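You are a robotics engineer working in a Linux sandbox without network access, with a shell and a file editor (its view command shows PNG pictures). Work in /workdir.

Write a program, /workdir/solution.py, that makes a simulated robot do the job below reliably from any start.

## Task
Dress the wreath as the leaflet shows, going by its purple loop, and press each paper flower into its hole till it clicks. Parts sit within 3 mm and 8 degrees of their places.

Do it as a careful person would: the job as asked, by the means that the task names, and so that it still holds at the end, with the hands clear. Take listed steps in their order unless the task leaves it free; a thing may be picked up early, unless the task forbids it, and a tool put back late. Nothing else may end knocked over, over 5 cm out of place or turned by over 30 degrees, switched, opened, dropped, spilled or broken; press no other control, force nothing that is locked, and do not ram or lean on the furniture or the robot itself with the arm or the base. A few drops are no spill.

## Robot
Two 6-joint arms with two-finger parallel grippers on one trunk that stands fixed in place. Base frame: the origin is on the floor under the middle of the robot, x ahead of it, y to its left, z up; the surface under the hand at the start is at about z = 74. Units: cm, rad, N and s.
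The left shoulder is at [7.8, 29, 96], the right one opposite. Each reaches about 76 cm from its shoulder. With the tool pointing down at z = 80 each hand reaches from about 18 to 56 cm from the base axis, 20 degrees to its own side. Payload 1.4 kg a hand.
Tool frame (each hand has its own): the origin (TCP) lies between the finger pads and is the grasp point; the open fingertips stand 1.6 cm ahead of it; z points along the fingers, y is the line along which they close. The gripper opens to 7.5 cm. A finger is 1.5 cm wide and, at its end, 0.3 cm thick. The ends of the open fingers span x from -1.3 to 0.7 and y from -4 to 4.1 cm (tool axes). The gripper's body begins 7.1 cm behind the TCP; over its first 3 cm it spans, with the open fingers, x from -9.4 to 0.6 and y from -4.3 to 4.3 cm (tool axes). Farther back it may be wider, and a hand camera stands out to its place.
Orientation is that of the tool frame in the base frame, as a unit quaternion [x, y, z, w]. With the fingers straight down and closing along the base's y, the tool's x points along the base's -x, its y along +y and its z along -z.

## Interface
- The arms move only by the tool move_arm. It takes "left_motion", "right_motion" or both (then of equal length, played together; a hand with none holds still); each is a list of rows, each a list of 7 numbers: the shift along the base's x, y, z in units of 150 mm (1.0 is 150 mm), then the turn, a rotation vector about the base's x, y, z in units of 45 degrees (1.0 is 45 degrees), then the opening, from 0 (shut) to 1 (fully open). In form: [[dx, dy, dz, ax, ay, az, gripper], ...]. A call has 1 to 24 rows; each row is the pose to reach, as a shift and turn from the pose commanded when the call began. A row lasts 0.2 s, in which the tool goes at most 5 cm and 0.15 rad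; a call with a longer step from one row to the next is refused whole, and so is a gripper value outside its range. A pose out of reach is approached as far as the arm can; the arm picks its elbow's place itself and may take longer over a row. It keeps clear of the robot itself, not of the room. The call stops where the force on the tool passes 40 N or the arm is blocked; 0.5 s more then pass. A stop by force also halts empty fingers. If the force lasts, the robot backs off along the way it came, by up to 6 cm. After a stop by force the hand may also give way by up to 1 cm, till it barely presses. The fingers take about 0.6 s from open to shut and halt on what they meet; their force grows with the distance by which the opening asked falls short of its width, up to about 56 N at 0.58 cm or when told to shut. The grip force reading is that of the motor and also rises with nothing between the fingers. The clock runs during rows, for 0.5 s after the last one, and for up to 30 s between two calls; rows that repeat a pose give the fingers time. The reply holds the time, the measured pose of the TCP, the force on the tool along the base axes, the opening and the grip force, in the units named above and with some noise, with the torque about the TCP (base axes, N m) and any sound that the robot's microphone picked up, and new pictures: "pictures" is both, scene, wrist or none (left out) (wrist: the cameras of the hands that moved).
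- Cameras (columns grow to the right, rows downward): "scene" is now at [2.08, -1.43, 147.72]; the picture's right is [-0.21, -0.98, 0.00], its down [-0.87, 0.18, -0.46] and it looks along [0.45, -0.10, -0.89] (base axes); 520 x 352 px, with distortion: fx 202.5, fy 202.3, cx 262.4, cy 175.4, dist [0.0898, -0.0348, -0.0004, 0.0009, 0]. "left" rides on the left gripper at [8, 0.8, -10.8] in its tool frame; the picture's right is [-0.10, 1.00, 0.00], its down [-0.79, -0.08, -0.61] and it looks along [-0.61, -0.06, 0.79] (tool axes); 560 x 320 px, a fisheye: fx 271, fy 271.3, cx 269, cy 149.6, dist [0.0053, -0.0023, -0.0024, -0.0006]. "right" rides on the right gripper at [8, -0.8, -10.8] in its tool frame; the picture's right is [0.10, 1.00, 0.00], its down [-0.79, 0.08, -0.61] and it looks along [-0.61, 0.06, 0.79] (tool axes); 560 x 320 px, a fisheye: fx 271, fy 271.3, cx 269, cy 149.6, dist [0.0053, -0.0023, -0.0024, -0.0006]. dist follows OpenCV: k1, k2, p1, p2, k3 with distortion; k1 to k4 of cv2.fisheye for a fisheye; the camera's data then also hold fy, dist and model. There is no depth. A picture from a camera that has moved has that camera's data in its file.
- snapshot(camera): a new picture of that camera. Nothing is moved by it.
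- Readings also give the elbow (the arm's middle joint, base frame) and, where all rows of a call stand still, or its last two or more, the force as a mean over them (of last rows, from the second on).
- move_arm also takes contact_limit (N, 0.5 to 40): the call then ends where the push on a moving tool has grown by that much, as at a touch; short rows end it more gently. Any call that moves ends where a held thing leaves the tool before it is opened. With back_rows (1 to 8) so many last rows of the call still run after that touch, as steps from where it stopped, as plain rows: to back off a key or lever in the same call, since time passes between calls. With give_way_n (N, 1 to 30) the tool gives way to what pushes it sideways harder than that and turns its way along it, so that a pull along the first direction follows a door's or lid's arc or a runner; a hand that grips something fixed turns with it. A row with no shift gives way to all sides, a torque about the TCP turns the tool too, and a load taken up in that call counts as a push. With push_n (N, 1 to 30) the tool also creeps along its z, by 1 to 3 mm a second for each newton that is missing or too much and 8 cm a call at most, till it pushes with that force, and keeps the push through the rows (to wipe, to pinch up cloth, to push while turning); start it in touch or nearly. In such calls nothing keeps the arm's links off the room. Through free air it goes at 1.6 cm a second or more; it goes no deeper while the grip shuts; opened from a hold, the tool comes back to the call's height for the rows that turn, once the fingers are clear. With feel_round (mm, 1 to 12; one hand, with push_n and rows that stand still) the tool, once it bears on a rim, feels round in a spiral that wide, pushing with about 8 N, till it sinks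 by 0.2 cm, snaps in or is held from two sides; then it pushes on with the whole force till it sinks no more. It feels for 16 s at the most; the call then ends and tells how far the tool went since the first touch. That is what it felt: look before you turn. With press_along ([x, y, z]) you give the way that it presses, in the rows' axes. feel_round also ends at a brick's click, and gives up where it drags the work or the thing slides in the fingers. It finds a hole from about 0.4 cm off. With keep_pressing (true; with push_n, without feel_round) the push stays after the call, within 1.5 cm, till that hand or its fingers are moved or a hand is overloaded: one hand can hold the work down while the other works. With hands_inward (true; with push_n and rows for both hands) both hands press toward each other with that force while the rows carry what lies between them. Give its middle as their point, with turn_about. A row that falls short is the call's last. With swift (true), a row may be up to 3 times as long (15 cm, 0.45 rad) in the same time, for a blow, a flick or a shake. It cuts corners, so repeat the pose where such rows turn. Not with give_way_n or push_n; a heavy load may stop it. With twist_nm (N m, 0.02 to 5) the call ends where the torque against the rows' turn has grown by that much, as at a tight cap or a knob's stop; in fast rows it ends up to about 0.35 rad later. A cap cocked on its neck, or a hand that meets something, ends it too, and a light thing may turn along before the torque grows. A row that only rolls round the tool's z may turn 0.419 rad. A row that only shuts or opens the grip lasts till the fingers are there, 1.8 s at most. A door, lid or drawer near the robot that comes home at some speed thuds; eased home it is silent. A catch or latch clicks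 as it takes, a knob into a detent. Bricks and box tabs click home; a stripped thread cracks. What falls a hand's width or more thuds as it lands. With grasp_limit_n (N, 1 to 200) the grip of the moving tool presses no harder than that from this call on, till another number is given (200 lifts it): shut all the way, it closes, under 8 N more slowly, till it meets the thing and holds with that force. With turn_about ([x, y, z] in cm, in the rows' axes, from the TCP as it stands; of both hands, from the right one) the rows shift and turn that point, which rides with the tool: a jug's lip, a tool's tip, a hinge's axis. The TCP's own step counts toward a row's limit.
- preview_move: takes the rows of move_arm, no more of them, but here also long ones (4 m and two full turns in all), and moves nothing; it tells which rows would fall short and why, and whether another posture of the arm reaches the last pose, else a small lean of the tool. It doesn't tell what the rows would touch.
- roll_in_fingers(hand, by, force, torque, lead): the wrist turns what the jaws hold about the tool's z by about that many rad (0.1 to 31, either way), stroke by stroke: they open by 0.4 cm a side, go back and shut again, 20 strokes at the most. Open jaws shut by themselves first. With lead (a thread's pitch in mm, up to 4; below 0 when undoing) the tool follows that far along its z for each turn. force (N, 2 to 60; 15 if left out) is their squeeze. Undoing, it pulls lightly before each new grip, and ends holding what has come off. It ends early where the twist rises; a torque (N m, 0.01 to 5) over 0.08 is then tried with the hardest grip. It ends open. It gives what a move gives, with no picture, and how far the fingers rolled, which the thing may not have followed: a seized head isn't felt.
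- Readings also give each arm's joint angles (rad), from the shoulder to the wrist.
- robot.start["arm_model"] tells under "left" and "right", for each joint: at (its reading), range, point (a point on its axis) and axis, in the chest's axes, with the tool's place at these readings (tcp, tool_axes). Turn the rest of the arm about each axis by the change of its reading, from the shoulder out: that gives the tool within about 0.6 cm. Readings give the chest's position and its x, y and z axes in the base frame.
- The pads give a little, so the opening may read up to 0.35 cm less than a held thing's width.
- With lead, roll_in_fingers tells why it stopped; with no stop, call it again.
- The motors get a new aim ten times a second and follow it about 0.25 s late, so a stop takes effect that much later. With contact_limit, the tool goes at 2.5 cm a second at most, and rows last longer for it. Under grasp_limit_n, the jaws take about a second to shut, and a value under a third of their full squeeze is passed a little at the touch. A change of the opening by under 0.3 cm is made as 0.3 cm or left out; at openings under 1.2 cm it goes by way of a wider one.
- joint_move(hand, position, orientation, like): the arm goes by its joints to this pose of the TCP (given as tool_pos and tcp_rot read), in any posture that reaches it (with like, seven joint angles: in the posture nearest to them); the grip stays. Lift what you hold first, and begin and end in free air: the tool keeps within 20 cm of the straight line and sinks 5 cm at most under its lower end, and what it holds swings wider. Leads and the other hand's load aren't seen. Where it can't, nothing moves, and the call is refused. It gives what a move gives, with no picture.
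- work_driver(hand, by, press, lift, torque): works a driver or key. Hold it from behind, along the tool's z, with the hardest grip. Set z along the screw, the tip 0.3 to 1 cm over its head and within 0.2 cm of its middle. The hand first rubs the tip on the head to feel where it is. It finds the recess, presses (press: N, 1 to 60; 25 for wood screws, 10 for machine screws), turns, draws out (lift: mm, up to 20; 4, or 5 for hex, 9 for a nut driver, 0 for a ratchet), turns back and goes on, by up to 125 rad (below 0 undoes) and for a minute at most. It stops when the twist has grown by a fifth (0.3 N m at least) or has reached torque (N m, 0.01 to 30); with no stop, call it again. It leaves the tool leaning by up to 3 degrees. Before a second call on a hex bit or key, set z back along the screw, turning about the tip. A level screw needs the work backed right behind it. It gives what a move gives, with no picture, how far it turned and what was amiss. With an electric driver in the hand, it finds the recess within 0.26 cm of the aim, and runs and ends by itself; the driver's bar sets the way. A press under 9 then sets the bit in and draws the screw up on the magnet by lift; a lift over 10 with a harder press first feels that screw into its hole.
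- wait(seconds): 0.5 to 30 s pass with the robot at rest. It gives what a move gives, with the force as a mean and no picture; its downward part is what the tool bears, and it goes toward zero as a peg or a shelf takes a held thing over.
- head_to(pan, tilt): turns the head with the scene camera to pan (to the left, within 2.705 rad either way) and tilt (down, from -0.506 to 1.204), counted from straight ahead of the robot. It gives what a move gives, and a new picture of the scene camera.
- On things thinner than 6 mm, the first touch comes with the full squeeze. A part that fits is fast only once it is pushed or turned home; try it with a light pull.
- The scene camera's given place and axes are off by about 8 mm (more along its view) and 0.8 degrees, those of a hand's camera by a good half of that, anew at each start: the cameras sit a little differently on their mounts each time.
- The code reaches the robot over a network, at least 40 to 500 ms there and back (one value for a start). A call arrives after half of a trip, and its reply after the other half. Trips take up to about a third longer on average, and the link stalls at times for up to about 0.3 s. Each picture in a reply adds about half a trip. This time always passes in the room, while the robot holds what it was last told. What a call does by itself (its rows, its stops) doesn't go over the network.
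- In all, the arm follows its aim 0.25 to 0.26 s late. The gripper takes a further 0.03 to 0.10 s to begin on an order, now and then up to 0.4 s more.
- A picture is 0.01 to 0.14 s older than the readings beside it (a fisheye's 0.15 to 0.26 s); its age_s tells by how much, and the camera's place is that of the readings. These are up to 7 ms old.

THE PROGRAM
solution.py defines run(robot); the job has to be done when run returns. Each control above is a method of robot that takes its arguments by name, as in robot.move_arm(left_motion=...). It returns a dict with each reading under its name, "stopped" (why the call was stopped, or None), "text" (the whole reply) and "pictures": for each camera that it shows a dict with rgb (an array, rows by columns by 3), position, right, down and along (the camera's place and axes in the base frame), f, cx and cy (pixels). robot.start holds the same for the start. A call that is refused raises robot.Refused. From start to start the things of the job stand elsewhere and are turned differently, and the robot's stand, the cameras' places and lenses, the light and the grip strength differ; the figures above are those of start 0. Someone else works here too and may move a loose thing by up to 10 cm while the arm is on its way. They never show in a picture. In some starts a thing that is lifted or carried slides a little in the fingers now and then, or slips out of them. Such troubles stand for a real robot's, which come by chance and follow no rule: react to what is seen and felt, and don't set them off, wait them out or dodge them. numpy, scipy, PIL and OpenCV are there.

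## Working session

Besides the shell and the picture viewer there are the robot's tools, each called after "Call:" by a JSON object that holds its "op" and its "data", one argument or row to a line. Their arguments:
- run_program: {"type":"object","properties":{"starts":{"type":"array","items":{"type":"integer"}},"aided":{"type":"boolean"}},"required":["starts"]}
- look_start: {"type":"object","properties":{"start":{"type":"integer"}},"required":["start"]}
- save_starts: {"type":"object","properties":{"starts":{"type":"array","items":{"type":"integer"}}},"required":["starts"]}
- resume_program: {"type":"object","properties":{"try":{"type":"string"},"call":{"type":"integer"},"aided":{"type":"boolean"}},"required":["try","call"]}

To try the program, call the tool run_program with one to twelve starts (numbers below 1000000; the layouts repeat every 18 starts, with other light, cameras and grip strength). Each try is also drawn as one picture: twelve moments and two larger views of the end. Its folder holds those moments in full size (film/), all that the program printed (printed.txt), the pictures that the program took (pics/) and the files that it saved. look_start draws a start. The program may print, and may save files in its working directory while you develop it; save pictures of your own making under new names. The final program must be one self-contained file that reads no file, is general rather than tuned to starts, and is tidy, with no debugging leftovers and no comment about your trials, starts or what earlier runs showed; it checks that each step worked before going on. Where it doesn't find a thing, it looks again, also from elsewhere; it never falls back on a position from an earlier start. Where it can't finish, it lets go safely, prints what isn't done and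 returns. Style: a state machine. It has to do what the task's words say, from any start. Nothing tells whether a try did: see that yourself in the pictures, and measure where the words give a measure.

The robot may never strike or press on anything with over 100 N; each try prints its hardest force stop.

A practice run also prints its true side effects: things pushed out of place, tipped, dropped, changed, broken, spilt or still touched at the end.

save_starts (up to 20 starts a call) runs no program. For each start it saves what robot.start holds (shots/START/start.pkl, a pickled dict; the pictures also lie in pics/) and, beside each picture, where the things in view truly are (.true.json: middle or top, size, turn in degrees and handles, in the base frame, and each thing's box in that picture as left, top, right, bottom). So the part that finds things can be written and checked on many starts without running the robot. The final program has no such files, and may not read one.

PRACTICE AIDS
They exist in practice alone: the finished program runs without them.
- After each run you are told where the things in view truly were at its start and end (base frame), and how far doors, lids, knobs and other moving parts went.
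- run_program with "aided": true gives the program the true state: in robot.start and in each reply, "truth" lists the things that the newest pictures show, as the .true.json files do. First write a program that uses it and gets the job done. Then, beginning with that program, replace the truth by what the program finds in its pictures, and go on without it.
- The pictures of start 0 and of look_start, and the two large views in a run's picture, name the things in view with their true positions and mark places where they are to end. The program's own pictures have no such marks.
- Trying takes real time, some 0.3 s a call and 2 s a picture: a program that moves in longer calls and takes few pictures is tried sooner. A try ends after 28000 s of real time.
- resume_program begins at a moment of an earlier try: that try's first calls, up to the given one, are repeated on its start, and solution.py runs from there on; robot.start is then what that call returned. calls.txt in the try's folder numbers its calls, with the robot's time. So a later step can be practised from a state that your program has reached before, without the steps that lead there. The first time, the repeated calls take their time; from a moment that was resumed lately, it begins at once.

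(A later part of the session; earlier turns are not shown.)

```bash
cd /workdir; cat src/p6_survey.py src/p7_world.py
```

```text
# ---------------------------------------------------------------- the table, as seen from above

STEP = 0.25
PLAN = np.stack(np.meshgrid(np.arange(10, 100, STEP), np.arange(-90, 90, STEP), indexing="ij"), -1)


def from_above(view, image, z):
    """An image of the view, laid flat at this height."""
    return sample(image, view.project(lifted(PLAN, z)))


def on_plan(image, xy):
    return sample(image, (xy - PLAN[0, 0])[..., ::-1] / STEP)


def blur(image, cm):
    return cv2.GaussianBlur(image, (0, 0), cm / STEP)


def disc(cm):
    return cv2.getStructuringElement(cv2.MORPH_ELLIPSE, (int(cm / STEP) | 1,) * 2)


def opened(mask, cm):
    """What is left of a mask without its parts narrower than this."""
    return cv2.morphologyEx(mask.astype(np.uint8), cv2.MORPH_OPEN, disc(cm))


def patches(mask):
    """The connected parts of a mask, largest first."""
    _, labels, stats, _ = cv2.connectedComponentsWithStats(mask.astype(np.uint8))
    return (labels == 1 + i for i in np.argsort(-stats[1:, 4]))


def peaks(image, level, reach):
    """Indices of an image's local maxima over a level, highest first."""
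    found = np.argwhere((image > level) & (image >= cv2.dilate(image, disc(2 * reach))))
    return found[np.argsort(-image[tuple(found.T)])]


def find_ring(view, last=None):
    """The wreath's x, y and the bearing of its loop."""
    wood = view.tints["wood"]
    cover = blur(from_above(view, 1 - wood + view.tints["green"], RING_TOP), 0.5)
    band, bare = circle([8.5, 10.8, 13], 24), circle([3, 6, 17.5], 24)
    centre, cost = search(lambda x: (on_plan(cover, x[:, None] + bare) - on_plan(cover, x[:, None] + band)).mean(1),
                          [20, -50], [75, 50])
    radius = norm(PLAN - centre)
    purple = blur(from_above(view, view.tints["purple"], RING_TOP - 0.7), 1.0) * (np.abs(radius - 16.5) < 3)
    if cost > -0.5 or (purple.max() < 0.1 and last is None):
        return None
    if purple.max() < 0.1:
        return np.r_[centre, last[2]]
    near = norm(PLAN - PLAN[tuple(peaks(purple, 0, 1)[0])]) < 4
    return np.r_[centre, bearing(purple[near] @ (PLAN[near] - centre))]


def read_leaflet(view, ring):
    """The colours that the leaflet shows, clockwise from its loop, or None."""
    up, y = np.meshgrid(np.arange(42, -6, -STEP), np.arange(60, -60, -STEP), indexing="ij")
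    pixels = view.project(np.dstack([ring[0] + 25 + 0.35 * up, ring[1] + y, TABLE_Z + 0.94 * up]))
    r, g, b = cv2.split(blur(sample(view.rgb, pixels), 0.25) + 1)
    shares = {colour: blur(sample(view.tints[colour], pixels), 0.5) for colour in KINDS}
    leaves = cv2.morphologyEx(((g > r) & (g > 1.2 * b)).astype(np.uint8), cv2.MORPH_CLOSE, disc(4))
    for patch in itertools.islice(patches(leaves), 3):
        inside = cv2.fillConvexPoly(np.zeros(up.shape, np.float32), cv2.convexHull(np.argwhere(patch.T)), 1)
        discs = [spot[::-1] for colour in KINDS if colour != "white"
                 for spot in peaks(blur(shares[colour] * inside, 0.5), 0.3, 1.2)]
        if len(discs) < 8:
            continue
        centre, size, angle = cv2.fitEllipse(np.array(discs, np.float32))
        frame = rot(2, np.radians(angle))[:2, :2]
        shape = frame @ np.diag(size) @ frame.T / 2
        around = circle([1.3, 1.45, 1.6], 120)
        purple = sample(blur(np.minimum(r, b) / g, 0.8), centre + around @ shape).reshape(3, -1).sum(0)
        loop = bearing(around[purple.argmax()])
        steps = (bearing((discs - np.array(centre)) @ np.linalg.inv(shape)) - loop) / PITCH - 0.5
        phase = np.exp(2j * np.pi * steps).mean()
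        angles = loop + PITCH * (np.arange(HOLES) + 0.5 + np.angle(phase) / (2 * np.pi))
        spots = centre + np.c_[np.cos(angles), np.sin(angles)] @ shape
        read = np.array([sample(share, spots) for share in shares.values()])
        if phase.real > 0.4 and read.max(0).min() > 0.4:
            return [list(KINDS)[i] for i in read.argmax(0)]
    return None


def find_furnishings(view, ring):
    """Masks of the table's top and of the tall things at its back, and boxes round these.

    A box is x, y, yaw, half length, half width and top."""
    wood = from_above(view, view.tints["wood"] * (view.rgb.sum(-1) > 130), TABLE_Z) > 0.8
    wreath = norm(PLAN - ring[:2]) < 18
    top = next(patch for patch in patches(opened(wood | wreath, 3)) if patch[wreath].any())
    table = cv2.fillConvexPoly(np.zeros(top.shape, np.uint8), cv2.convexHull(np.argwhere(top.T)), 1)
    things = cv2.morphologyEx((~wood & ~wreath).astype(np.uint8), cv2.MORPH_CLOSE, disc(1.5)) * table
    tall, boxes = np.zeros_like(table), []
    for width, height in ((15, 34), (5.3, 10)):
        for patch in patches(opened(things > tall, width)):
            if PLAN[patch][:, 0].max() > ring[0] + 35:
                centre, size, angle = cv2.minAreaRect(PLAN[patch].astype(np.float32))
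                boxes.append([*centre, np.radians(angle), size[0] / 2, size[1] / 2, TABLE_Z + height])
                tall |= cv2.dilate(patch.astype(np.uint8), disc(width / 2)) & things
    return table, tall, np.array(boxes).reshape(-1, 6)


BOARD_HOLES = BOARD_PITCH * np.stack(grid([-1.5, -0.5, 0.5, 1.5], [-0.5, 0.5]), -1)


def board_marks(view):
    """Two maps at the boards' height: the redder wood that they are made of, and dark dots."""
    r, g, b = cv2.split(blur(from_above(view, view.rgb, BOARD_TOP), 0.2) + 5)
    wood = from_above(view, view.tints["wood"] * view.clear, BOARD_TOP) > 0.9
    wood = cv2.erode(wood.astype(np.float32), disc(1))
    red = np.log(r / g) - 0.45 * np.log(g / b)
    red = np.clip((red - blur(red * wood, 8) / (blur(wood, 8) + 1e-3)) / 0.05, -1, 1) * wood
    light = np.log(r + g + b)
    around = np.min([np.roll(light, shift, (0, 1)) for shift in circle([0.8 / STEP], 8).round().astype(int)], 0)
    return blur(red, 0.3), blur(np.clip((around - light) / 0.15, 0, 1) * (blur(wood, 1) > 0.5), 0.25)


def sharpen_board(dots, board):
    """A board's pose, drawn to the holes that show."""
    def cost(x):
        return 0.01 * norm((x - board) * [1, 1, 30]) ** 2 - on_plan(dots, placed(x, BOARD_HOLES)).sum(1)

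    return search(cost, board - [2, 2, 0.1], board + [2, 2, 0.1], 3000)[0]


def find_boards(view, table, known):
    """The poses of the two boards. A known pose stands unless another fits much better."""
    red, dots = board_marks(view)
    near_dots, boards = blur(cv2.dilate(dots, disc(1.5)), 0.5), []
    inner = np.stack(grid(np.linspace(-12.5, 12.5, 9), [-5, 0, 5]), -1)
    outer = np.vstack([np.stack(grid(np.linspace(-12, 12, 9), [-7, 7]), -1), np.stack(grid([-15.5, 15], [-4, 0, 4]), -1)])

    def cost(x):
        taken = sum(9 * (norm(x[:, :2] - board[:2]) < 24) for board in boards)
        return taken + sum(weight * on_plan(image, placed(x, points)).mean(1) for weight, image, points in
                           ((1, red, outer), (-1, red * table, inner), (-3, near_dots * table, BOARD_HOLES)))

    for _ in range(2):
        poses = np.array([search(cost, [20, -60, -1.6], [70, 60, 1.6], 30000)[0], *known])
        costs = cost(poses) - 0.4 * (np.arange(len(poses)) > 0)
        if costs.min() < -0.6:
            boards.append(sharpen_board(dots, poses[costs.argmin()]))
    return boards


def find_blooms(view, allowed):
    """Strength, colour and place of every spot that looks like a bloom."""
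    z, found = TABLE_Z + 2.8, []
    points = lifted(PLAN, z)
    sights = points + (view.position - points) * min(1, (PLATE_TOP - z) / (view.position[2] - z))
    clear = from_above(view, view.clear, z) * (body_distance(sights) > 0.4)
    fringe = blur(from_above(view, view.tints["purple"] + view.tints["blue"], z), 1.5)  # these mix with wood to grey
    for colour in KINDS:
        tint = (from_above(view, view.tints[colour], z) * clear).astype(np.float32)
        spot = blur(tint, 1.0) - (2.0 * blur(tint, 3.0) + fringe if colour == "white" else 0.6 * blur(tint, 3.0))
        found += [(spot[i, j], colour, lifted(PLAN[i, j], z)) for i, j in peaks(spot, 0.15, 2.2) if allowed[i, j]]
    return sorted(found, key=lambda bloom: -bloom[0])


# ---------------------------------------------------------------- what is known of the table

@dataclass(eq=False)
class Flower:
    """A flower on the table, or in the tool's frame while it is held."""

    colour: str
    waist: np.ndarray  # the middle of its widest ring
    axis: np.ndarray = None  # from peg to bloom; None till a hand's camera has seen it
    tries: int = 0

    @property
    def kind(self):
        return KINDS[self.colour]

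    @property
    def tip(self):
        return self.waist - self.kind.waist * self.axis

    def moved(self, x):
        """This flower, shifted and turned about its waist by six numbers."""
        return Flower(self.colour, self.waist + x[:3], turn(x[3:]) @ self.axis, self.tries)

    def distance(self, points):
        kind, d = self.kind, points - self.waist
        if self.axis is None:
            return norm(d) - kind.width / 2 - 0.4
        along = d @ self.axis
        out = norm(d - along[..., None] * self.axis)
        crown = kind.height - kind.waist - 1
        return np.minimum(beyond(out - kind.width / 2 + 0.8, np.maximum(-along, along - crown)) - 0.8,
                          beyond(out - 0.6, np.abs(along + kind.waist / 2) - kind.waist / 2))


def beyond(*past):
    """Distance from a block, given how far a point lies past each of its bounds."""
    past = np.stack(past, -1)
    return norm(np.maximum(past, 0)) + np.minimum(past.max(-1), 0)


def box_distance(box, points):
    q = np.abs((points[..., :2] - box[:2]) @ rot(2, box[2])[:2, :2]) - box[3:5]
    return beyond(q[..., 0], q[..., 1], points[..., 2] - box[5])


def body_distance(points):
    """Distance from the plate that carries the arms, and from their shoulders."""
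    x, y, z = points[..., 0], np.abs(points[..., 1]), points[..., 2]
    return np.minimum(beyond(x - 16.3, y - 44.2, z - PLATE_TOP), beyond(np.hypot(x - 6, y - 30) - 6, z - 102))


def resting_height(kind, tilt):
    """Height of a flower's waist over a level on which it rests at this tilt."""
    height, radius = np.vstack([[0, 0.1], kind.bloom + [0, 0.17], [kind.height, 0.7]]).T
    tilt = np.asarray(tilt)[..., None]
    return ((kind.waist - height) * np.cos(tilt) + radius * np.abs(np.sin(tilt))).max(-1)


class World:
    """Where the wreath, the flowers and the other things are."""

    def __init__(self):
        self.ring = self.pattern = self.table = self.allowed = None
        self.boxes, self.boards, self.flowers, self.decoys = [], [], [], []
        self.seated = set()

    @property
    def holes(self):
        return hole_places(self.ring)

    def free_holes(self, colour):
        return [k for k in range(HOLES) if self.pattern[k] == colour and k not in self.seated]

    def in_hole(self, k):
        return Flower(self.pattern[k], self.holes[k] + (KINDS[self.pattern[k]].waist - PEG) * UP, UP)

    def missing(self):
        return HOLES - len(self.seated) - len(self.flowers)

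    def ground(self, xy):
        """Height of the table or of the board under these points."""
        level = np.full(xy.shape[:-1], TABLE_Z)
        for board in self.boards:
            level[box_distance(np.r_[board, BOARD_HALF, 1], lifted(xy, 0)) < 0] = BOARD_TOP
        return level

    def distance(self, points):
        """Distance from the nearest thing on the table, exact up to a few cm."""
        gap = points[..., 2] - TABLE_Z
        for box in self.boxes:
            gap = np.minimum(gap, box_distance(box, points) - 1)
        low = points[..., 2] < TABLE_Z + 10
        points, least = points[low], gap[low]
        ring = beyond(np.abs(norm(points[:, :2] - self.ring[:2]) - 11.5) - 4, points[:, 2] - RING_TOP - 0.1)
        loop = np.r_[placed(self.ring, np.array([[16.5, 0]]))[0], self.ring[2], 2, 2, RING_TOP - 0.4]
        for box in [loop] + [np.r_[board, BOARD_HALF, BOARD_TOP] for board in self.boards]:
            least = np.minimum(least, box_distance(box, points))
        for flower in self.flowers + [self.in_hole(k) for k in self.seated]:
            near = (np.abs(points[:, 0] - flower.waist[0]) < 8) & (np.abs(points[:, 1] - flower.waist[1]) < 8)
            least[near] = np.minimum(least[near], flower.distance(points[near]))
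        gap[low] = np.minimum(least, ring)
        return gap

    def rests(self, kind, waist):
        """The tilts at which a flower can rest here, and the heights of its waist."""
        tilts = np.array([0, kind.lying, kind.sideways, np.pi])
        level = RING_TOP if norm((self.holes - waist)[:, :2]).min() < 1 else self.ground(waist[None, :2])[0]
        return tilts, level + resting_height(kind, tilts) - PEG * (tilts == 0) * (level > TABLE_Z)

    def oddness(self, kind, waist, axis):
        """How unlike any way of resting a flower's pose is."""
        tilts, heights = self.rests(kind, waist)
        return min(10, np.min(((np.arccos(axis[2]) - tilts) / 0.17) ** 2 + ((waist[2] - heights) / 0.35) ** 2))

    def settle(self, flower, ray):
        """Draw a flower, as fitted along this line of sight, to the nearest pose in which it can rest."""
        tilt = np.arccos(flower.axis[2])
        rest, height = min(zip(*self.rests(flower.kind, flower.waist)), key=lambda rest: abs(rest[0] - tilt))
        if abs(rest - tilt) < 0.3:
            rise = height - flower.waist[2]
            flower.axis = direction(rest, bearing(flower.axis))
            flower.waist = flower.waist + ray * 0.6 * rise / ray[2] * (abs(rise) < 0.9)

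    def note_furnishings(self, view):
        table, tall, self.boxes = find_furnishings(view, self.ring)
        self.table = STEP * cv2.distanceTransform(table, cv2.DIST_L2, 3)
        front = np.roll(table, -int(8 / STEP), 0) * (PLAN[..., 0] < self.ring[0])  # the robot may hide the front edge
        self.allowed = cv2.erode(table | front, disc(3)) > cv2.dilate(tall, disc(2))

    def note_blooms(self, view):
        """Bring the loose flowers up to date. Those that the scene camera misses give way to new ones."""
        seated = [self.in_hole(k) for k in self.seated]
        ranks = {flower: 9 if view.arm else 0.2 for flower in self.flowers}
        unseen = list(self.flowers)
        for strength, colour, place in find_blooms(view, self.allowed):
            def offset(flower):
                return norm(view.on_level(view.project(flower.waist), place[2]) - place) + 9 * (flower.colour != colour)

            if (any(offset(flower) < 2 for flower in seated) or sum(norm((decoy - place)[:2]) < 2 for decoy in self.decoys) > 1
                    or (view.arm and norm(place - view.position) > 40)):
                continue
            flower = min(unseen, key=offset, default=None)
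            if flower and offset(flower) < 3:
                unseen.remove(flower)
                if offset(flower) > 1.5:
                    flower.axis = None
            else:
                flower = Flower(colour, place)
            if flower.axis is None:
                flower.waist = place
            ranks[flower] = max(ranks.get(flower, 0), strength)
        ranked = sorted(ranks, key=ranks.get, reverse=True)
        self.flowers = [flower for colour in KINDS
                        for flower in [f for f in ranked if f.colour == colour][:len(self.free_holes(colour))]]

    def note_boards(self, view):
        dots = board_marks(view)[1]
        self.boards = [sharpen_board(dots, board) for board in self.boards]

    def note_eyelets(self, view, k):
        """Fit the ring to the eyelets in a close view. Gives the place of one hole, or None if the ring is elsewhere."""
        seen = view.on_level(find_eyelets(view), RING_TOP)
        seen = seen[norm(seen - view.position) < 32]
        free = np.array([j for j in range(HOLES) if j not in self.seated])
        numbers = free[norm(seen[:, None] - self.holes[free]).argmin(1)]
        near = norm(seen - self.holes[numbers]) < 2
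        if near.sum() <= (~near).sum():
            return None
        seen, numbers, before = seen[near], numbers[near], self.ring
        self.ring = least_squares(lambda x: np.r_[(hole_places(x)[numbers] - seen).ravel() / 0.2, (x - before) * [1, 1, 15]],
                                  before, loss="soft_l1").x
        offsets = seen - self.holes[numbers]
        weights = (norm(offsets) < 0.6) / (1 + norm(seen - self.holes[k]) ** 2) + 1e-6
        return self.holes[k] + weights @ offsets / weights.sum()


def ring_level(view):
    """The height at which the ring's top appears in a close view, by the spacing of the nearest eyelets."""
    seen = view.on_level(find_eyelets(view), RING_TOP)
    seen = seen[norm(seen - view.position) < 24]
    scales = norm(seen[:, None] - seen)[np.triu_indices(len(seen), 1)] / (2 * RING_RADIUS * np.sin(PITCH / 2))
    drops = (1 / scales[np.abs(scales - 1) < 0.07] - 1) * (view.position[2] - RING_TOP)
    return RING_TOP - (drops.sum() + 0.07) / (len(drops) + 0.5)


def see_bloom(view, hold):
    """The held flower, moved to where the hand's camera shows its bloom."""
    p, R = view.arm.pose()
    glimpse = Glimpse(view, hold.colour, p + R @ hold.waist, reaches=[0])
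    hold = hold.moved(np.r_[0, -hold.waist[1], 0, 0, 0, 0])

    def misses(x):
        flower = hold.moved(x)
        return np.r_[(glimpse.draw(p + R @ flower.waist, R @ flower.axis) - glimpse.seen).ravel(), x * [7, 50, 7, 10, 36, 10]]

    return hold.moved(least_squares(misses, np.zeros(6), max_nfev=15, ftol=1e-3).x)


def see_hold(view, hold):
    hold = see_bloom(view, hold)
    return see_peg(view, hold, clarity=0.42) or hold


def see_peg(view, hold, clarity=0.25):
    """The held flower, turned and shifted so that its peg lies where it shows. None if it does not show clearly."""
    p, R = view.arm.pose()
    seen, strength = locate_peg(view, p + R @ hold.tip, R @ hold.axis)

    def misses(x):
        flower = hold.moved(x)
        off = landmarks(view, p + R @ flower.tip, R @ flower.axis) - seen
        return np.r_[off[0] / 0.1, off[1] / 0.6, x / [0.06, 0.06, 0.06, 0.08, 0.08, 0.08]]

    return hold.moved(least_squares(misses, np.zeros(6)).x) if strength > clarity else None


def see_contact(view, hold, hole):
    """How far beyond and beside the eyelet's middle the held flower's tip appears, and whether the ring hides it."""
    p, R = view.arm.pose()
    tip, axis, frame = p + R @ hold.tip, R @ hold.axis, rot(2, bearing(hole - view.position))
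    r, g, _ = cv2.split(view.rgb)
    green = np.clip(10 * (g - r) / (g + r + 10), 0, 1)
    brass = 0.5 - green
    for profile in (PEG_PROFILE + [-0.05, 0.06], np.vstack([PEG_PROFILE[2:] + [0, 0.06], COLLAR_PROFILE]), CALYX_PROFILE):
        cv2.fillConvexPoly(brass, cv2.convexHull(view.project(lathe(profile, tip, axis)).round().astype(np.int32)), 0)
    patch = np.dstack(np.meshgrid(*[np.linspace(-1.5, 1.5, 101)] * 2))
    radius = norm(patch)
    eyelet = radius < EYELET_WIDTH / 2
    fit = cv2.filter2D(sample(brass, view.project(hole + lifted(patch, 0) @ frame.T)), -1,
                       (2.0 * eyelet - (radius < 0.92)) / eyelet.sum(), borderType=cv2.BORDER_CONSTANT)
    middle = patch.reshape(-1, 2)[np.argmax(fit - 0.3 * radius ** 2)]
    ahead, aside = ((view.on_level(view.project(tip), hole[2]) - hole) @ frame)[:2] - middle
    hidden = sample(green, view.project(tip + np.outer([0.05, 0.1, 0.15], axis))).mean() > 0.5
    return ahead, aside, hidden and ahead < -0.55 and abs(aside) < 0.35
```

```bash
cd /workdir; cat src/p8_plan.py
```

```text
# ---------------------------------------------------------------- planning

# The hand as balls. A finger's rows are x, z and radius; the palm's are x, y, z and radius.
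FINGER = np.array([[0.5, 1.4, 0.2], [-0.3, 1.4, 0.2], [0.45, 0.7, 0.28], [-0.8, 0.7, 0.28], [0.45, 0, 0.35], [-1.3, 0, 0.35],
                   [-2, -0.75, 0.45], [0.3, -1.5, 0.55], [-1.2, -1.5, 0.55], [-2.7, -1.5, 0.55], [-3.4, -2.35, 0.65],
                   [0.1, -3.2, 0.75], [-2.1, -3.2, 0.75], [-4.1, -3.2, 0.75], [-5.15, -4.35, 0.8], [0, -5.5, 0.9],
                   [-3, -5.5, 0.9], [-6.2, -5.5, 0.9]])
PALM = np.array([[x, y, -8.5, 1.8] for x in (-0.8, -4.4, -7.8) for y in (-3, 3)] + [[-4.4, 0, -16.6, 4], [3.5, 0, -12, 1.3]])

# Costs have no unit: a comfortable pose costs about 1.
HOPELESS = 16
DETOUR = 6  # laying a flower down to take it anew
SLANTS = np.radians(np.arange(20, 57, 6))  # angles between the fingers and a flower's axis at which its peg shows
HOVER = 5.5
PRESS_FORCES = (21, 26, 31)

Grasp = namedtuple("Grasp", "p R opening cost numbers")


def balls(arm, a, p, R, opening):
    """Centres and radii of balls that fill the hand and the wrist."""
    parts = np.vstack([np.c_[FINGER[:, 0], side * FINGER[:, 2], FINGER[:, 1:]] for side in (1, -1)]
                      + [PALM, [8.7, 0.8 * arm.sense, -11.7, 2.3]])
    sides = np.r_[np.repeat([1, -1], len(FINGER)), np.zeros(len(PALM) + 1)]
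    local = parts[:, :3] + np.asarray(opening)[..., None, None] / 2 * np.outer(sides, [0, 1, 0])
    pitch_joint, wrist = np.moveaxis(arm.chain.joints(a)[..., 1:, :], -2, 0)
    motor = wrist - 5.5 * (rot(2, a[..., 0]) @ rot(1, a[..., 1:4].sum(-1)))[..., 0]
    centres = np.concatenate([p[..., None, :] + local @ np.swapaxes(R, -1, -2), np.stack([motor, pitch_joint], -2)], -2)
    return centres, np.r_[parts[:, 3], 3.2, 4]


def pinch(gap, scale=0.35):
    """The cost of passing this close."""
    return np.exp(-np.maximum(gap, 0) / scale) + 2 * np.maximum(-gap, 0) / scale


def joint_cost(arm, a):
    room = np.minimum(a - arm.chain.limits[:, 0], arm.chain.limits[:, 1] - a) / [0.15, 0.15, 0.4, 0.15, 0.15, 0.15]
    return 3 * (np.clip(1 - room, 0, 1) ** 2).sum(-1) + HOPELESS * (room.min(-1) < 0.05) + np.maximum(-room, 0).sum(-1)


def body_cost(arm, a, opening, margin=0.0):
    """The robot keeps clear of itself by its own readings, so these count here."""
    centres, radii = balls(arm, a, *arm.chain.forward(a), opening)
    return 4 * pinch((body_distance(centres) - radii).min(-1) - margin - 0.6, 0.5)


def pose_cost(world, arm, p, R, opening, margin=0.0):
    """How hard these poses are to reach, and how close to other things they bring the hand."""
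    a = arm.solve(p, R)
    cost = joint_cost(arm, a) + 2 * norm(arm.pose(a)[0] - p)
    for failed in arm.failures:
        cost += 4 * np.exp(-norm(a - failed) ** 2 / 0.1)
    near = cost < 2 * HOPELESS
    a, opening = a[near], np.broadcast_to(opening, cost.shape)[near]
    centres, radii = balls(arm, a, p[near], R[near], opening)
    cost[near] += 0.6 * pinch(world.distance(centres) - radii - margin).sum(-1) + body_cost(arm, a, opening, margin)
    return np.where(near, cost, cost + HOPELESS)


def sight_cost(world, target, eye, reaches, width):
    """What stands between a camera and what it is to see."""
    points = target[..., None, :] + np.array(reaches)[:, None] * unit(eye - target)[..., None, :]
    return pinch(np.minimum(world.distance(points), body_distance(points)) - width).max(-1)


def plan_route(world, arm, goal, hold):
    """Angles on the way to a goal: straight through joint space, bowed where that would come too close."""
    def path(bow, t):
        return arm.angles + t[:, None] * (goal - arm.angles) + (4 * t * (1 - t))[:, None] * bow[..., None, :]

    def cost(bow):
        a = path(bow, np.linspace(0.04, 0.96, 14))
        p, R = arm.pose(a)
        centres, radii = balls(arm, a, p, R, arm.opening)
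        gaps = (np.min([centres[..., 2] - TABLE_Z - 6] + [box_distance(box, centres) - 2 for box in world.boxes], 0) - radii).min(-1)
        total = joint_cost(arm, a) + body_cost(arm, a, arm.opening, 1.0)
        if hold:
            tip = p + R @ hold.tip
            gaps = np.minimum(gaps, tip[..., 2] - TABLE_Z - 6)
            total += 0.3 * pinch(on_plan(world.table, tip[..., :2]) - 3, 2) + 0.1 * np.maximum(tip[..., 2] - TABLE_Z - 10, 0)
        return (total + 4 * pinch(gaps, 0.6)).mean(-1) + 2 * norm(bow)

    bow = np.zeros((1, 6))
    if cost(bow)[0] > 0.3:
        bow = np.vstack([bow, search(cost, [-0.3, -0.6, -0.6, -0.6, -0.5, -0.5], [0.3, 0.3, 0.6, 0.6, 0.5, 0.5], 300)[0]])
    bow = bow[cost(bow).argmin()]
    return path(bow, np.array([0.15, 0.35, 0.6, 0.85]) if bow.any() else np.zeros(0))


VIEW_BOUNDS = np.array([[-0.7, -0.9, -2, -0.35, -0.35, 14], [1.3, 0.9, 2, 0.35, -0.05, 40]])


def viewing(arm, target, x):
    """Tool poses and lines of sight for rows of pitch, swing, roll, the target's place in the picture and its range."""
    R = rot(2, bearing(target - arm.chain.base)) @ rot(1, np.pi - x[..., 0]) @ rot(0, x[..., 1]) @ rot(2, x[..., 2])
    place, axes = arm.camera_mount()
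    ray = apply(R @ axes, unit(lifted(x[..., 3:5], 1)))
    return target - x[..., 5:] * ray - R @ place, R, ray


def view_cost(world, arm, p, R):
    return pose_cost(world, arm, p, R, arm.FULL_OPENING, 1.5) + pinch((p + 1.6 * R[..., 2])[..., 2] - TABLE_Z - 8)


def plan_view(world, arm, target, distance, other_ray=None):
    """Angles for a look at a place: from above, or across an earlier line of sight."""
    def cost(x):
        p, R, ray = viewing(arm, target, x)
        aim = 3 * (1 + ray[:, 2]) if other_ray is None else 6 * (ray @ other_ray - 0.65) ** 2 + 6 * (ray[:, 2] + 0.75) ** 2
        return (view_cost(world, arm, p, R) + aim + ((x[:, 5] - distance) / 10) ** 2
                + sight_cost(world, target, target - ray, [5, 7, 10], 1.5) + 0.15 * norm(arm.solve(p, R) - arm.angles))

    return arm.solve(*viewing(arm, target, search(cost, *VIEW_BOUNDS)[0])[:2])


def plan_calibration(world, arm, count=7):
    """Angles for looks at the whole ring, as unlike each other as can be."""
    low, high = VIEW_BOUNDS * [0.8, 0.7, 0.8, 0.4, 1, 0] + [[0, 0, 0, 0, 0.08, 23], [0, 0, 0, 0, -0.15, 36]]
    p, R, ray = viewing(arm, lifted(world.ring[:2], RING_TOP), RANDOM.uniform(low, high, (4000, 6)))
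    a = arm.solve(p, R)[(view_cost(world, arm, p, R) < 0.4) & (ray[:, 2] < -0.6) & (p[:, 2] > TABLE_Z + 11)]
    chosen = [a[norm(a - a.mean(0)).argmin()]]
    while len(chosen) < count:
        chosen.append(a[norm((a[:, None] - np.array(chosen)) * [2, 2, 2, 1, 1, 0.7]).min(1).argmax()])
    return sorted(chosen, key=lambda angles: angles[5])


def holding(hold, heading, tilt=0.0):
    """Tool axes that tilt the held flower toward a heading, about the closing line."""
    side = unit([0, 1, 0] - hold.axis[1] * hold.axis)
    return rot(2, heading) @ rot(1, tilt) @ np.array([np.cross(side, hold.axis), side, hold.axis])


def plan_insertion(world, arm, hold):
    """The cost, the hole and the heading of the best way to set this flower into the wreath."""
    free = world.free_holes(hold.colour)
    numbers, heading = grid(free, np.radians(np.arange(0, 360, 4)))
    hole, R = world.holes[numbers], holding(hold, heading)
    p, opening = hole - PEG * UP - R @ hold.tip, hold.kind.width + 0.8
    above = arm.solve(p + (HOVER + PEG) * UP, R)
    pressing = arm.pressing(arm.solve(p, R), hold.tip, PRESS_FORCES[1])
    sight = arm.camera_mount()[0] - hold.tip
    cost = (pose_cost(world, arm, p, R, opening) + body_cost(arm, pressing, opening) + 0.5 * joint_cost(arm, above) + 0.2 * (above[:, 4] ** 2 + above[:, 5] ** 2)
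            + 0.7 * sight_cost(world, hole, hole + R @ sight, [3, 4, 5, 6.5], 0.3)
            + 0.5 * ((np.arccos(unit(sight) @ hold.axis) - 0.98) / 0.1) ** 2 + (hold.axis[1] / 0.3) ** 2)
    other = next(other for other in arm.link.arms.values() if other is not arm)
    best = np.argmin(cost - 0.15 * np.maximum(norm(hole - other.chain.base) - 45, 0))  # leave it the holes that suit it
    return cost[best], numbers[best], heading[best]


def insertion_costs(world, arm, colour):
    """What setting a flower of this colour would cost, for each of the SLANTS."""
    holds = (Flower(colour, np.array([0, 0, 0.6]), direction(np.pi - slant, np.pi)) for slant in SLANTS)
    return np.array([plan_insertion(world, arm, hold)[0] for hold in holds])


def slant_of(axis):
    """The angle from the fingers to a held flower's peg, positive toward the camera."""
    return np.arctan2(-axis[..., 0], -axis[..., 2])


def detour_cost(outlook, kind, slant):
    """The cost of going on by way of the table: from most grips a flower can be laid on its peg, else on its side."""
    def laying(tilt):
        return np.minimum(np.abs(slant - tilt - 0.1), np.abs(slant + tilt - 0.1)) ** 2 / 0.3

    best = min(costs.min() for costs in outlook.values())
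    return best + DETOUR + np.minimum(laying(kind.lying + 0.2), DETOUR / 2 + laying(kind.sideways))


def withdrawn(p, R):
    """Where the hand waits before it goes down to a pose."""
    return p + 6.3 * unit(UP - R[..., 2])


def plan_grasp(world, arm, flower, outlook, near=None):
    """The best grasp, with what follows it. Its numbers are heading, lean, side tilt, opening, offset and depth."""
    def pose(x):
        R = rot(2, x[..., 0]) @ rot(0, x[..., 2]) @ rot(1, np.pi - x[..., 1])
        return flower.waist - apply(R[..., 1:], x[..., 4:]), R

    def cost(x):
        p, R = pose(x)
        axis = flower.axis @ R
        slant, above = slant_of(axis), arm.solve(withdrawn(p, R), R)
        rest = np.minimum(np.interp(slant, SLANTS, outlook[arm], 99, 99) + 99 * (np.abs(axis[:, 1]) > 0.4),
                          detour_cost(outlook, flower.kind, slant))
        return (pose_cost(world, arm, p, R, x[:, 3]) + 0.5 * (joint_cost(arm, above) + body_cost(arm, above, x[:, 3])) + rest
                + 6 * np.tanh(2 * axis[:, 1] ** 2) + 2 * x[:, 4] ** 2 + 3 * (x[:, 5] - 0.6) ** 2 + 2 * x[:, 2] ** 2
                + 3 * pinch((x[:, 3] - flower.kind.width) / 2, 0.4))

    radial = bearing(flower.waist - arm.chain.base)
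    low = np.array([radial - 2.5, -0.75, -0.4, flower.kind.width + 0.5, -0.6, 0.3])
    high = np.array([radial + 2.5, 1.05, 0.4, arm.FULL_OPENING, 0.6, 1.3])
    if near:
        reach = np.array([0.25, 0.15, 0.15, 2, 1, 1])
        low, high = np.maximum(low, near.numbers - reach), np.minimum(high, near.numbers + reach)
    x, value = search(cost, low, high, 600 if near else 5000)
    return Grasp(*pose(x), x[3], value, x)


def plan_lay_down(world, arm, hold, outlook):
    """The cost and the pose of laying the held flower where it can be taken in a better grip."""
    kind = hold.kind

    def pose(x):
        R = holding(hold, x[..., 2], x[..., 3])
        level = world.ground(x[..., :2])
        waist = lifted(x[..., :2], level + resting_height(kind, x[..., 3]))
        p = waist - R @ hold.waist
        lowest = p[..., 2] + 1.6 * R[..., 2, 2] - 0.7 * np.abs(R[..., 2, 0]) - 3 * np.abs(R[..., 2, 1])
        return p + np.maximum(level + 0.3 - lowest, 0.1)[..., None] * UP, R, level

    def cost(x):
        p, R, level = pose(x)
        on_peg = np.abs(x[:, 3]) < 1.45
        tilt = np.where(on_peg, kind.lying, kind.sideways)
        waist = lifted(x[:, :2], level + resting_height(kind, tilt))
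        around = lifted(x[:, None, :2] + circle([0.1, 3.6], 8), level[:, None] + 1.5)
        uneven = np.abs(world.distance(around) - 1.5).sum(1) + pinch(on_plan(world.table, x[:, :2]) - 5, 1.5) * 3
        slant = np.where(on_peg, x[:, 4], kind.sideways - 0.3)
        again = stance(x[:, 2] + np.pi * (x[:, 3] < 0), slant - tilt)
        rest = np.min([pose_cost(world, taker, waist - 0.8 * again[..., 2], again, kind.width + 2)
                       + np.where(on_peg, np.interp(slant, SLANTS, costs), DETOUR + costs.min())
                       for taker, costs in outlook.items()], 0)
        return (pose_cost(world, arm, p, R, kind.width + 1.2) + 0.5 * joint_cost(arm, arm.solve(p + 6 * UP, R)) + rest + uneven
                + ((np.abs(x[:, 3]) - tilt) / 0.2) ** 2 + 0.015 * norm(p - arm.pose()[0]))

    x0, y0 = arm.chain.base[:2]
    slant, found = slant_of(hold.axis), []
    for sign in (1, -1):
        tilts = np.clip(np.sort(sign * (slant - np.array([-0.7, 0.9]))), 0.6, 2.2)
        if np.ptp(tilts) > 0.05:
            tilts = np.sort(sign * tilts)
            found.append(search(cost, [20, y0 - 55, -np.pi, tilts[0], SLANTS[0]], [x0 + 58, y0 + 55, np.pi, tilts[1], SLANTS[-1]], 12000))
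    x, value = min(found, key=lambda result: result[1])
    return value, *pose(x)[:2]
```

```bash
cd /workdir; cat src/p9_job.py
```

```text
# ---------------------------------------------------------------- the job

class Job:
    """A state machine. Each state is a method that returns the next one, or None at the end."""

    HEAD_POSES = ((0, 1.05), (0, 0.8), (0.3, 0.95), (-0.3, 0.95))
    PARKED = np.array([1.25, -0.1, 1.5, 1.5, 0, 0])
    GRIP_FORCE = 20
    MOST_TRIES = 8

    def __init__(self, robot):
        self.link, self.world = Link(robot), World()
        self.arms = list(self.link.arms.values())
        self.scene_shift = np.zeros(3)
        self.sweeps = 0
        self.flower = self.hold = None
        self.glimpses = []
        self.outlook = self.grasp = self.hole = self.heading = self.mouth = self.clicks = None

    # Steps that the states share.

    def travel(self, arm, goal, rest=3):
        arm.go(goal, plan_route(self.world, arm, goal, self.hold if arm is self.arm else None), rest)
        return np.abs(arm.angles - goal).max() < 0.1

    def park(self, arm):
        goal = self.PARKED * [arm.sense, 1, 1, 1, 1, 1]
        for _ in range(3):
            if np.abs(arm.angles - goal).max() < 0.1 or self.travel(arm, goal, rest=0):
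                return
            self.rise(arm, 6)

    def rise(self, arm, by):
        """Straight up, or else up and toward the middle of the arm's range."""
        p, _ = arm.pose()
        out = (p - arm.chain.base) * [1, 1, 0]
        aside = unit(out) * np.sign(40 - norm(out))
        return any(arm.line(p + by * (UP + share * aside), step=1.5, rest=2) for share in (0, 0.5))

    def scene(self):
        view = View(self.link.call("snapshot", camera="scene")["pictures"]["scene"])
        view.position += self.scene_shift
        return view

    def look_at(self, target, distance, other_ray=None):
        self.arm.grip = 1.0
        self.travel(self.arm, plan_view(self.world, self.arm, target, distance, other_ray))
        return self.arm.look()

    def update_ring(self, view):
        ring = find_ring(view, self.world.ring)
        if ring is not None:
            if abs(wrap(ring[2] - self.world.ring[2])) < 0.12:
                ring[2] = self.world.ring[2]  # the hands' cameras know it better
            self.world.ring = ring

    def calibrate(self, arm):
        """Find the arm's errors from looks at the ring. Gives the ring's pose, or None."""
        views = []
        for angles in plan_calibration(self.world, arm):
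            self.travel(arm, angles, rest=4)
            views.append(arm.look())
        self.park(arm)
        sights = [(view, *found) for view in views if (found := number_eyelets(view, self.world.ring[2]))]
        if len(sights) < 5:
            return None
        ring, misfit = fit_arm(arm, sights, find_fingertips(views))
        return ring if misfit < 1.8 else None

    def holds(self):
        """Whether the fingers have a bloom between them."""
        return self.arm.opening > self.hold.kind.width - 1.5

    def over(self, point):
        """The tool's pose that holds the flower upright with its tip at a point."""
        R = holding(self.hold, self.heading)
        return point - R @ self.hold.tip, R

    def let_go(self):
        self.hold = None
        self.arm.set_grip(self.arm.opening + 1.1, rest=2)
        self.rise(self.arm, 7)
        return self.survey

    # The states.

    def prepare(self):
        """Find the wreath, read the leaflet and calibrate the arms."""
        world = self.world
        for arm in self.arms:
            arm.resume()
            self.park(arm)
        for pan, tilt in self.HEAD_POSES:
            view = View(self.link.call("head_to", pan=pan, tilt=tilt)["pictures"]["scene"])
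            world.ring = find_ring(view)
            world.pattern = None if world.ring is None else read_leaflet(view, world.ring)
            if world.pattern:
                break
        else:
            print("Could not find the wreath and read the leaflet.")
            return None
        self.link.call("head_to", pan=self.HEAD_POSES[0][0], tilt=self.HEAD_POSES[0][1])
        world.note_furnishings(self.scene())
        shifts = []
        for arm in self.arms:
            for _ in range(3):
                ring = self.calibrate(arm)
                self.update_ring(self.scene())
                if ring is not None:
                    shifts.append(ring[:2] - world.ring[:2])
                    world.ring[2] = ring[2]
                    break
            else:
                print(f"Could not calibrate the {arm.side} arm.")
                return None
        shifts = [shift for shift in shifts if norm(shift) < 3.5]
        self.scene_shift[:2] = np.mean(shifts, 0) if shifts else 0
        view = self.scene()
        self.update_ring(view)
        world.note_furnishings(view)
        return self.survey

    def survey(self):
        """With the arms out of the way, see where everything is and choose the next flower."""
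        world = self.world
        self.hold, self.glimpses = None, []
        for arm in self.arms:
            self.park(arm)
        view = self.scene()
        self.update_ring(view)
        world.boards = find_boards(view, world.table > 0, world.boards)
        world.note_blooms(view)
        if world.missing() and self.sweeps < 4:
            return self.sweep
        flowers = [flower for flower in world.flowers if flower.tries < self.MOST_TRIES]
        if not flowers:
            return None

        def ranges(points):
            return np.array([norm((points - arm.chain.base)[..., :2]) for arm in self.arms])

        def delay(flower):  # the remote holes come first, while the hand can still lean low over the near ones
            holes = ranges(world.holes[world.free_holes(flower.colour)])
            remotest = holes[:, holes.min(0).argmax()]
            return 0.2 * ranges(flower.waist)[remotest.argmin()] - remotest.min() + 15 * flower.tries - 20 * (flower is self.flower)

        self.flower = min(flowers, key=delay)
        holes = ranges(world.holes[world.free_holes(self.flower.colour)])
        self.arm = self.arms[np.argmin(np.maximum(ranges(self.flower.waist), 45) + 0.3 * holes.min(1))]
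        return self.inspect if self.flower.axis is None else self.plan

    def sweep(self):
        """Look for the flowers that the head cannot see, beginning at the table's front edge."""
        world = self.world
        self.sweeps += 1
        for x, y in ((20, 8), (20, 34), (world.ring[0], 0), (world.ring[0], 30), (world.ring[0] + 16, 25)):
            for self.arm in self.arms:
                if world.missing():
                    world.note_blooms(self.look_at(np.array([x, world.ring[1] + self.arm.sense * y, RING_TOP]), 25))
                    self.park(self.arm)
        return self.survey

    def inspect(self):
        """Find the flower's pose from two close looks."""
        world, flower = self.world, self.flower
        flower.tries += 0.25
        self.glimpses = []
        for _ in range(2):
            view = self.look_at(flower.waist, 17, self.glimpses[0].ray if self.glimpses else None)
            if not self.glimpses:
                world.note_blooms(view)
                world.note_boards(view)
            self.glimpses.append(Glimpse(view, flower.colour, flower.waist))
            if not self.glimpses[-1].good:
                break
        if self.locate():
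            return self.plan
        world.decoys.append(flower.waist)
        world.flowers = [other for other in world.flowers if other is not flower]
        return self.survey

    def locate(self):
        """Fit the flower to the glimpses, true to the last one. False if they show no such flower."""
        flower = self.flower
        if not all(glimpse.good for glimpse in self.glimpses):
            return False
        waist, axis, slip, likeness = fit_flower(self.glimpses, flower.waist, functools.partial(self.world.oddness, flower.kind))
        if likeness < 0.7 or norm(slip) > 1.2 or not TABLE_Z < waist[2] < TABLE_Z + 9:
            return False
        flower.waist, flower.axis = waist + slip, axis
        self.world.settle(flower, self.glimpses[-1].ray)
        return True

    def plan(self):
        """Choose the arm and the grasp."""
        world, flower = self.world, self.flower
        self.outlook = {arm: insertion_costs(world, arm, flower.colour) for arm in self.arms}
        grasps = {arm: plan_grasp(world, arm, flower, self.outlook) for arm in self.arms}
        arm = min(grasps, key=lambda arm: grasps[arm].cost - 2.5 * (arm is self.arm and bool(self.glimpses)))
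        self.grasp = grasps[arm]
        if self.grasp.cost > HOPELESS + 4 * flower.tries:
            flower.tries += 1
            self.flower = None
            return self.survey
        if arm is self.arm and self.glimpses:
            return self.take
        self.park(self.arm)
        self.arm = arm
        return self.inspect if flower.tries < self.MOST_TRIES else self.survey

    def take(self):
        """Look once more from just above the flower, grip it and lift it."""
        world, arm, flower, grasp = self.world, self.arm, self.flower, self.grasp
        arm.grip = min(1.0, grasp.opening / arm.FULL_OPENING)
        arrived = self.travel(arm, arm.solve(withdrawn(grasp.p, grasp.R), grasp.R))
        view, before = arm.look(), flower.waist
        self.glimpses.append(Glimpse(view, flower.colour, before))
        if not self.locate() or norm(flower.waist - before) > 2:
            flower.axis = None
            flower.tries += 0.5
            return self.survey
        world.note_boards(view)
        grasp = plan_grasp(world, arm, flower, self.outlook, near=grasp)
        arm.grip = min(1.0, grasp.opening / arm.FULL_OPENING)
        if arrived and arm.line(withdrawn(grasp.p, grasp.R), grasp.R):
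            miss, (p, R) = arm.reach(grasp.p, grasp.R), arm.pose()
            self.hold = Flower(flower.colour, (flower.waist - p) @ R * [1, 0, 1], flower.axis @ R, flower.tries)
            if miss < 0.7:
                arm.set_grip(0, rest=6, grasp_limit_n=self.GRIP_FORCE)
                if self.holds():
                    world.flowers.remove(flower)
                    self.rise(arm, 7)
                    return self.carry
        arm.failures.append(arm.solve(grasp.p, grasp.R))
        flower.axis = None
        flower.tries += 1
        return self.let_go()

    def carry(self):
        """See how the flower sits in the fingers, and decide where it goes."""
        if not self.holds():
            return self.let_go()
        self.hold = see_hold(self.arm.look(), self.hold)
        cost, self.hole, self.heading = plan_insertion(self.world, self.arm, self.hold)
        if cost < detour_cost(self.outlook, self.hold.kind, slant_of(self.hold.axis)) + 1.5 and self.hold.tries < self.MOST_TRIES:
            return self.approach
        return self.lay_down

    def approach(self):
        """Bring the flower over its hole, and check that neither it nor the wreath has moved."""
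        arm, before = self.arm, self.hold
        before.tries += 0.25
        goal = arm.solve(*self.over(self.world.holes[self.hole] + HOVER * UP))
        if not self.travel(arm, goal):
            arm.failures.append(goal)
            before.tries += 1
            return self.carry
        view = arm.look()
        if not self.holds():
            return self.let_go()
        self.hold = see_hold(view, before)
        if self.hold.axis @ before.axis < np.cos(0.25) or norm(self.hold.waist - before.waist) > 1:
            return self.carry
        return self.thread

    def find_wreath(self):
        """The hole is not where it was: stand aside, and let the head find the wreath."""
        arm, world = self.arm, self.world
        self.hold.tries += 0.75
        self.rise(arm, HOVER)
        aside = lifted(world.ring[:2] + [-4, 34 * arm.sense], TABLE_Z + 13)
        self.travel(arm, arm.solve(aside, stance(bearing(aside - arm.chain.base), 0.3)), rest=0)
        self.update_ring(self.scene())
        return self.carry

    def thread(self):
        """Set the peg into its hole. Where it meets the ring beside the hole, that tells the ring's true level."""
        world, arm, planned = self.world, self.arm, self.hold
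        self.clicks, self.mouth, level = self.link.clicks, world.holes[self.hole], None
        for _ in range(7):
            swing = arm.jacobian(self.hold.tip)[:, 1]
            if not arm.line(*self.over(self.mouth + 1.1 * swing / swing[2]), step=1.3, rest=2):
                break
            view, before = arm.look(), self.hold
            if not self.holds():
                return self.let_go()
            hole, seen = world.note_eyelets(view, self.hole), see_peg(view, before)
            self.hold = seen or see_bloom(view, before)
            if hole is None:
                return self.find_wreath
            if self.hold.axis @ planned.axis < np.cos(0.3):
                return self.reconsider()
            level = level or ring_level(view) - 0.1
            self.mouth = view.on_level(view.project(hole), level)
            if seen is None or seen.axis @ before.axis < np.cos(0.08):
                continue
            self.stroke(self.mouth - 0.1 * UP)
            ahead, aside, hidden = see_contact(arm.look(), seen, self.mouth)
            ray = unit(self.mouth - view.position)
            farther = (ahead + (self.mouth - self.tip())[:2] @ unit(ray[:2])) / norm(ray[:2])
            for depth in (0.6, 1.2):
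                if not hidden and -1.1 < ahead < 0.35 and abs(aside) < 0.35:
                    self.sink(depth)
                    ahead, aside, hidden = see_contact(arm.look(), seen, self.mouth)
            if hidden:
                self.sink(self.tip()[2] + PEG - level)
                return self.press
            self.dip_to(level + 1.0)
            level -= np.clip(farther, -0.6, 0.6) * ray[2]
        arm.failures.append(arm.angles)
        self.hold.tries += 1
        self.rise(arm, HOVER)
        return self.lay_down

    def reconsider(self):
        self.hold.tries += 0.5
        self.rise(self.arm, HOVER)
        return self.carry

    def tip(self):
        p, R = self.arm.pose()
        return p + R @ self.hold.tip

    def dip_to(self, z, beyond=0.0, rest=0):
        self.arm.dip((z - self.tip()[2]) / self.arm.jacobian(self.hold.tip)[2, 1] + beyond, rest)

    def sink(self, by):
        self.arm.line(self.arm.pose()[0] - by * UP, step=0.4, rest=2)

    def stroke(self, aim):
        """Aim with the wrist, then come down by the shoulder alone, so that the other joints keep their aim."""
        arm = self.arm
        for _ in range(2):
            change = np.linalg.solve(arm.jacobian(self.hold.tip)[:, [1, 3, 4]], aim - self.tip())
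            arm.land(np.r_[0, 0, 0, change[1:], 0], 0.0025)
        self.dip_to(aim[2], beyond=0.02, rest=3)

    def threaded(self):
        """Whether the held flower stands upright with its peg well inside the hole."""
        self.hold = see_bloom(self.arm.look(), self.hold)
        off = self.tip() - self.mouth
        return self.holds() and norm(off[:2]) < 0.8 and off[2] < -0.3 and (self.arm.pose()[1] @ self.hold.axis)[2] > np.cos(0.25)

    def fingertip_height(self):
        """How far over the ring the fingertips will be when the flower is home."""
        corners = np.stack(grid([-0.5, 0.7], [-self.arm.opening / 2, self.arm.opening / 2], [1.6]), -1)
        return ((corners - self.hold.tip) @ self.hold.axis).min() - PEG

    def regrip(self):
        """Let the threaded flower stand straight, and take it high enough for the fingertips to clear the ring."""
        arm, hold = self.arm, self.hold
        p, R = arm.pose()
        waist, rise = p + R @ hold.waist, min(0.8, 0.8 - self.fingertip_height())
        arm.set_grip(arm.opening + 1.1, rest=4)
        if rise > 0.2:
            arm.reach(p + rise * UP, R)
        arm.set_grip(0, rest=6, grasp_limit_n=self.GRIP_FORCE)
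        p, R = arm.pose()
        self.hold = Flower(hold.colour, (waist - p) @ R, UP @ R, hold.tries)

    def press(self):
        """Press till it clicks, in a new grip if the first does not do it."""
        world, arm = self.world, self.arm
        for attempt in range(3):
            if self.link.clicks == self.clicks and not self.threaded():
                return self.reconsider()
            if attempt or self.fingertip_height() < 0.15:
                self.regrip()
            for force in PRESS_FORCES:
                if self.link.clicks == self.clicks and self.holds():
                    arm.press(self.hold.tip, [0.6 * force, 0.85 * force] + [force] * 4 + [0.5 * force, 6])
            arm.press(self.hold.tip, [0], rest=1)
            if self.link.clicks > self.clicks:
                world.seated.add(self.hole)
                return self.let_go()
        self.flower = world.in_hole(self.hole)
        self.flower.tries = self.hold.tries + 1
        world.flowers.append(self.flower)
        return self.let_go()

    def lay_down(self):
        """Lay the flower where an arm can take it in a better grip."""
        world, arm, hold = self.world, self.arm, self.hold
        for _ in range(3):
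            _, p, R = plan_lay_down(world, arm, hold, self.outlook)
            if self.travel(arm, arm.solve(p + 6.5 * UP, R), rest=1) and (not self.holds() or arm.line(p, R, step=0.8, rest=2)):
                break
            arm.failures.append(arm.solve(p, R))
        if self.holds():
            self.flower = Flower(hold.colour, p + R @ hold.waist, R @ hold.axis, hold.tries + 0.25)
            world.settle(self.flower, -UP)
            world.flowers.append(self.flower)
        return self.let_go()

    def finish(self):
        """Leave the hands empty and clear, and say what is not done."""
        if self.hold:
            self.lay_down()
        for arm in self.arms:
            self.park(arm)
        left = [k + 1 for k in range(HOLES) if k not in self.world.seated]
        print(f"Not done: holes {left}, counted clockwise from the loop." if left else "Every flower has clicked into its hole.")


def run(robot):
    job = Job(robot)
    state = job.prepare
    for _ in range(600):
        state = state()
        if state is None:
            break
    job.finish()
```

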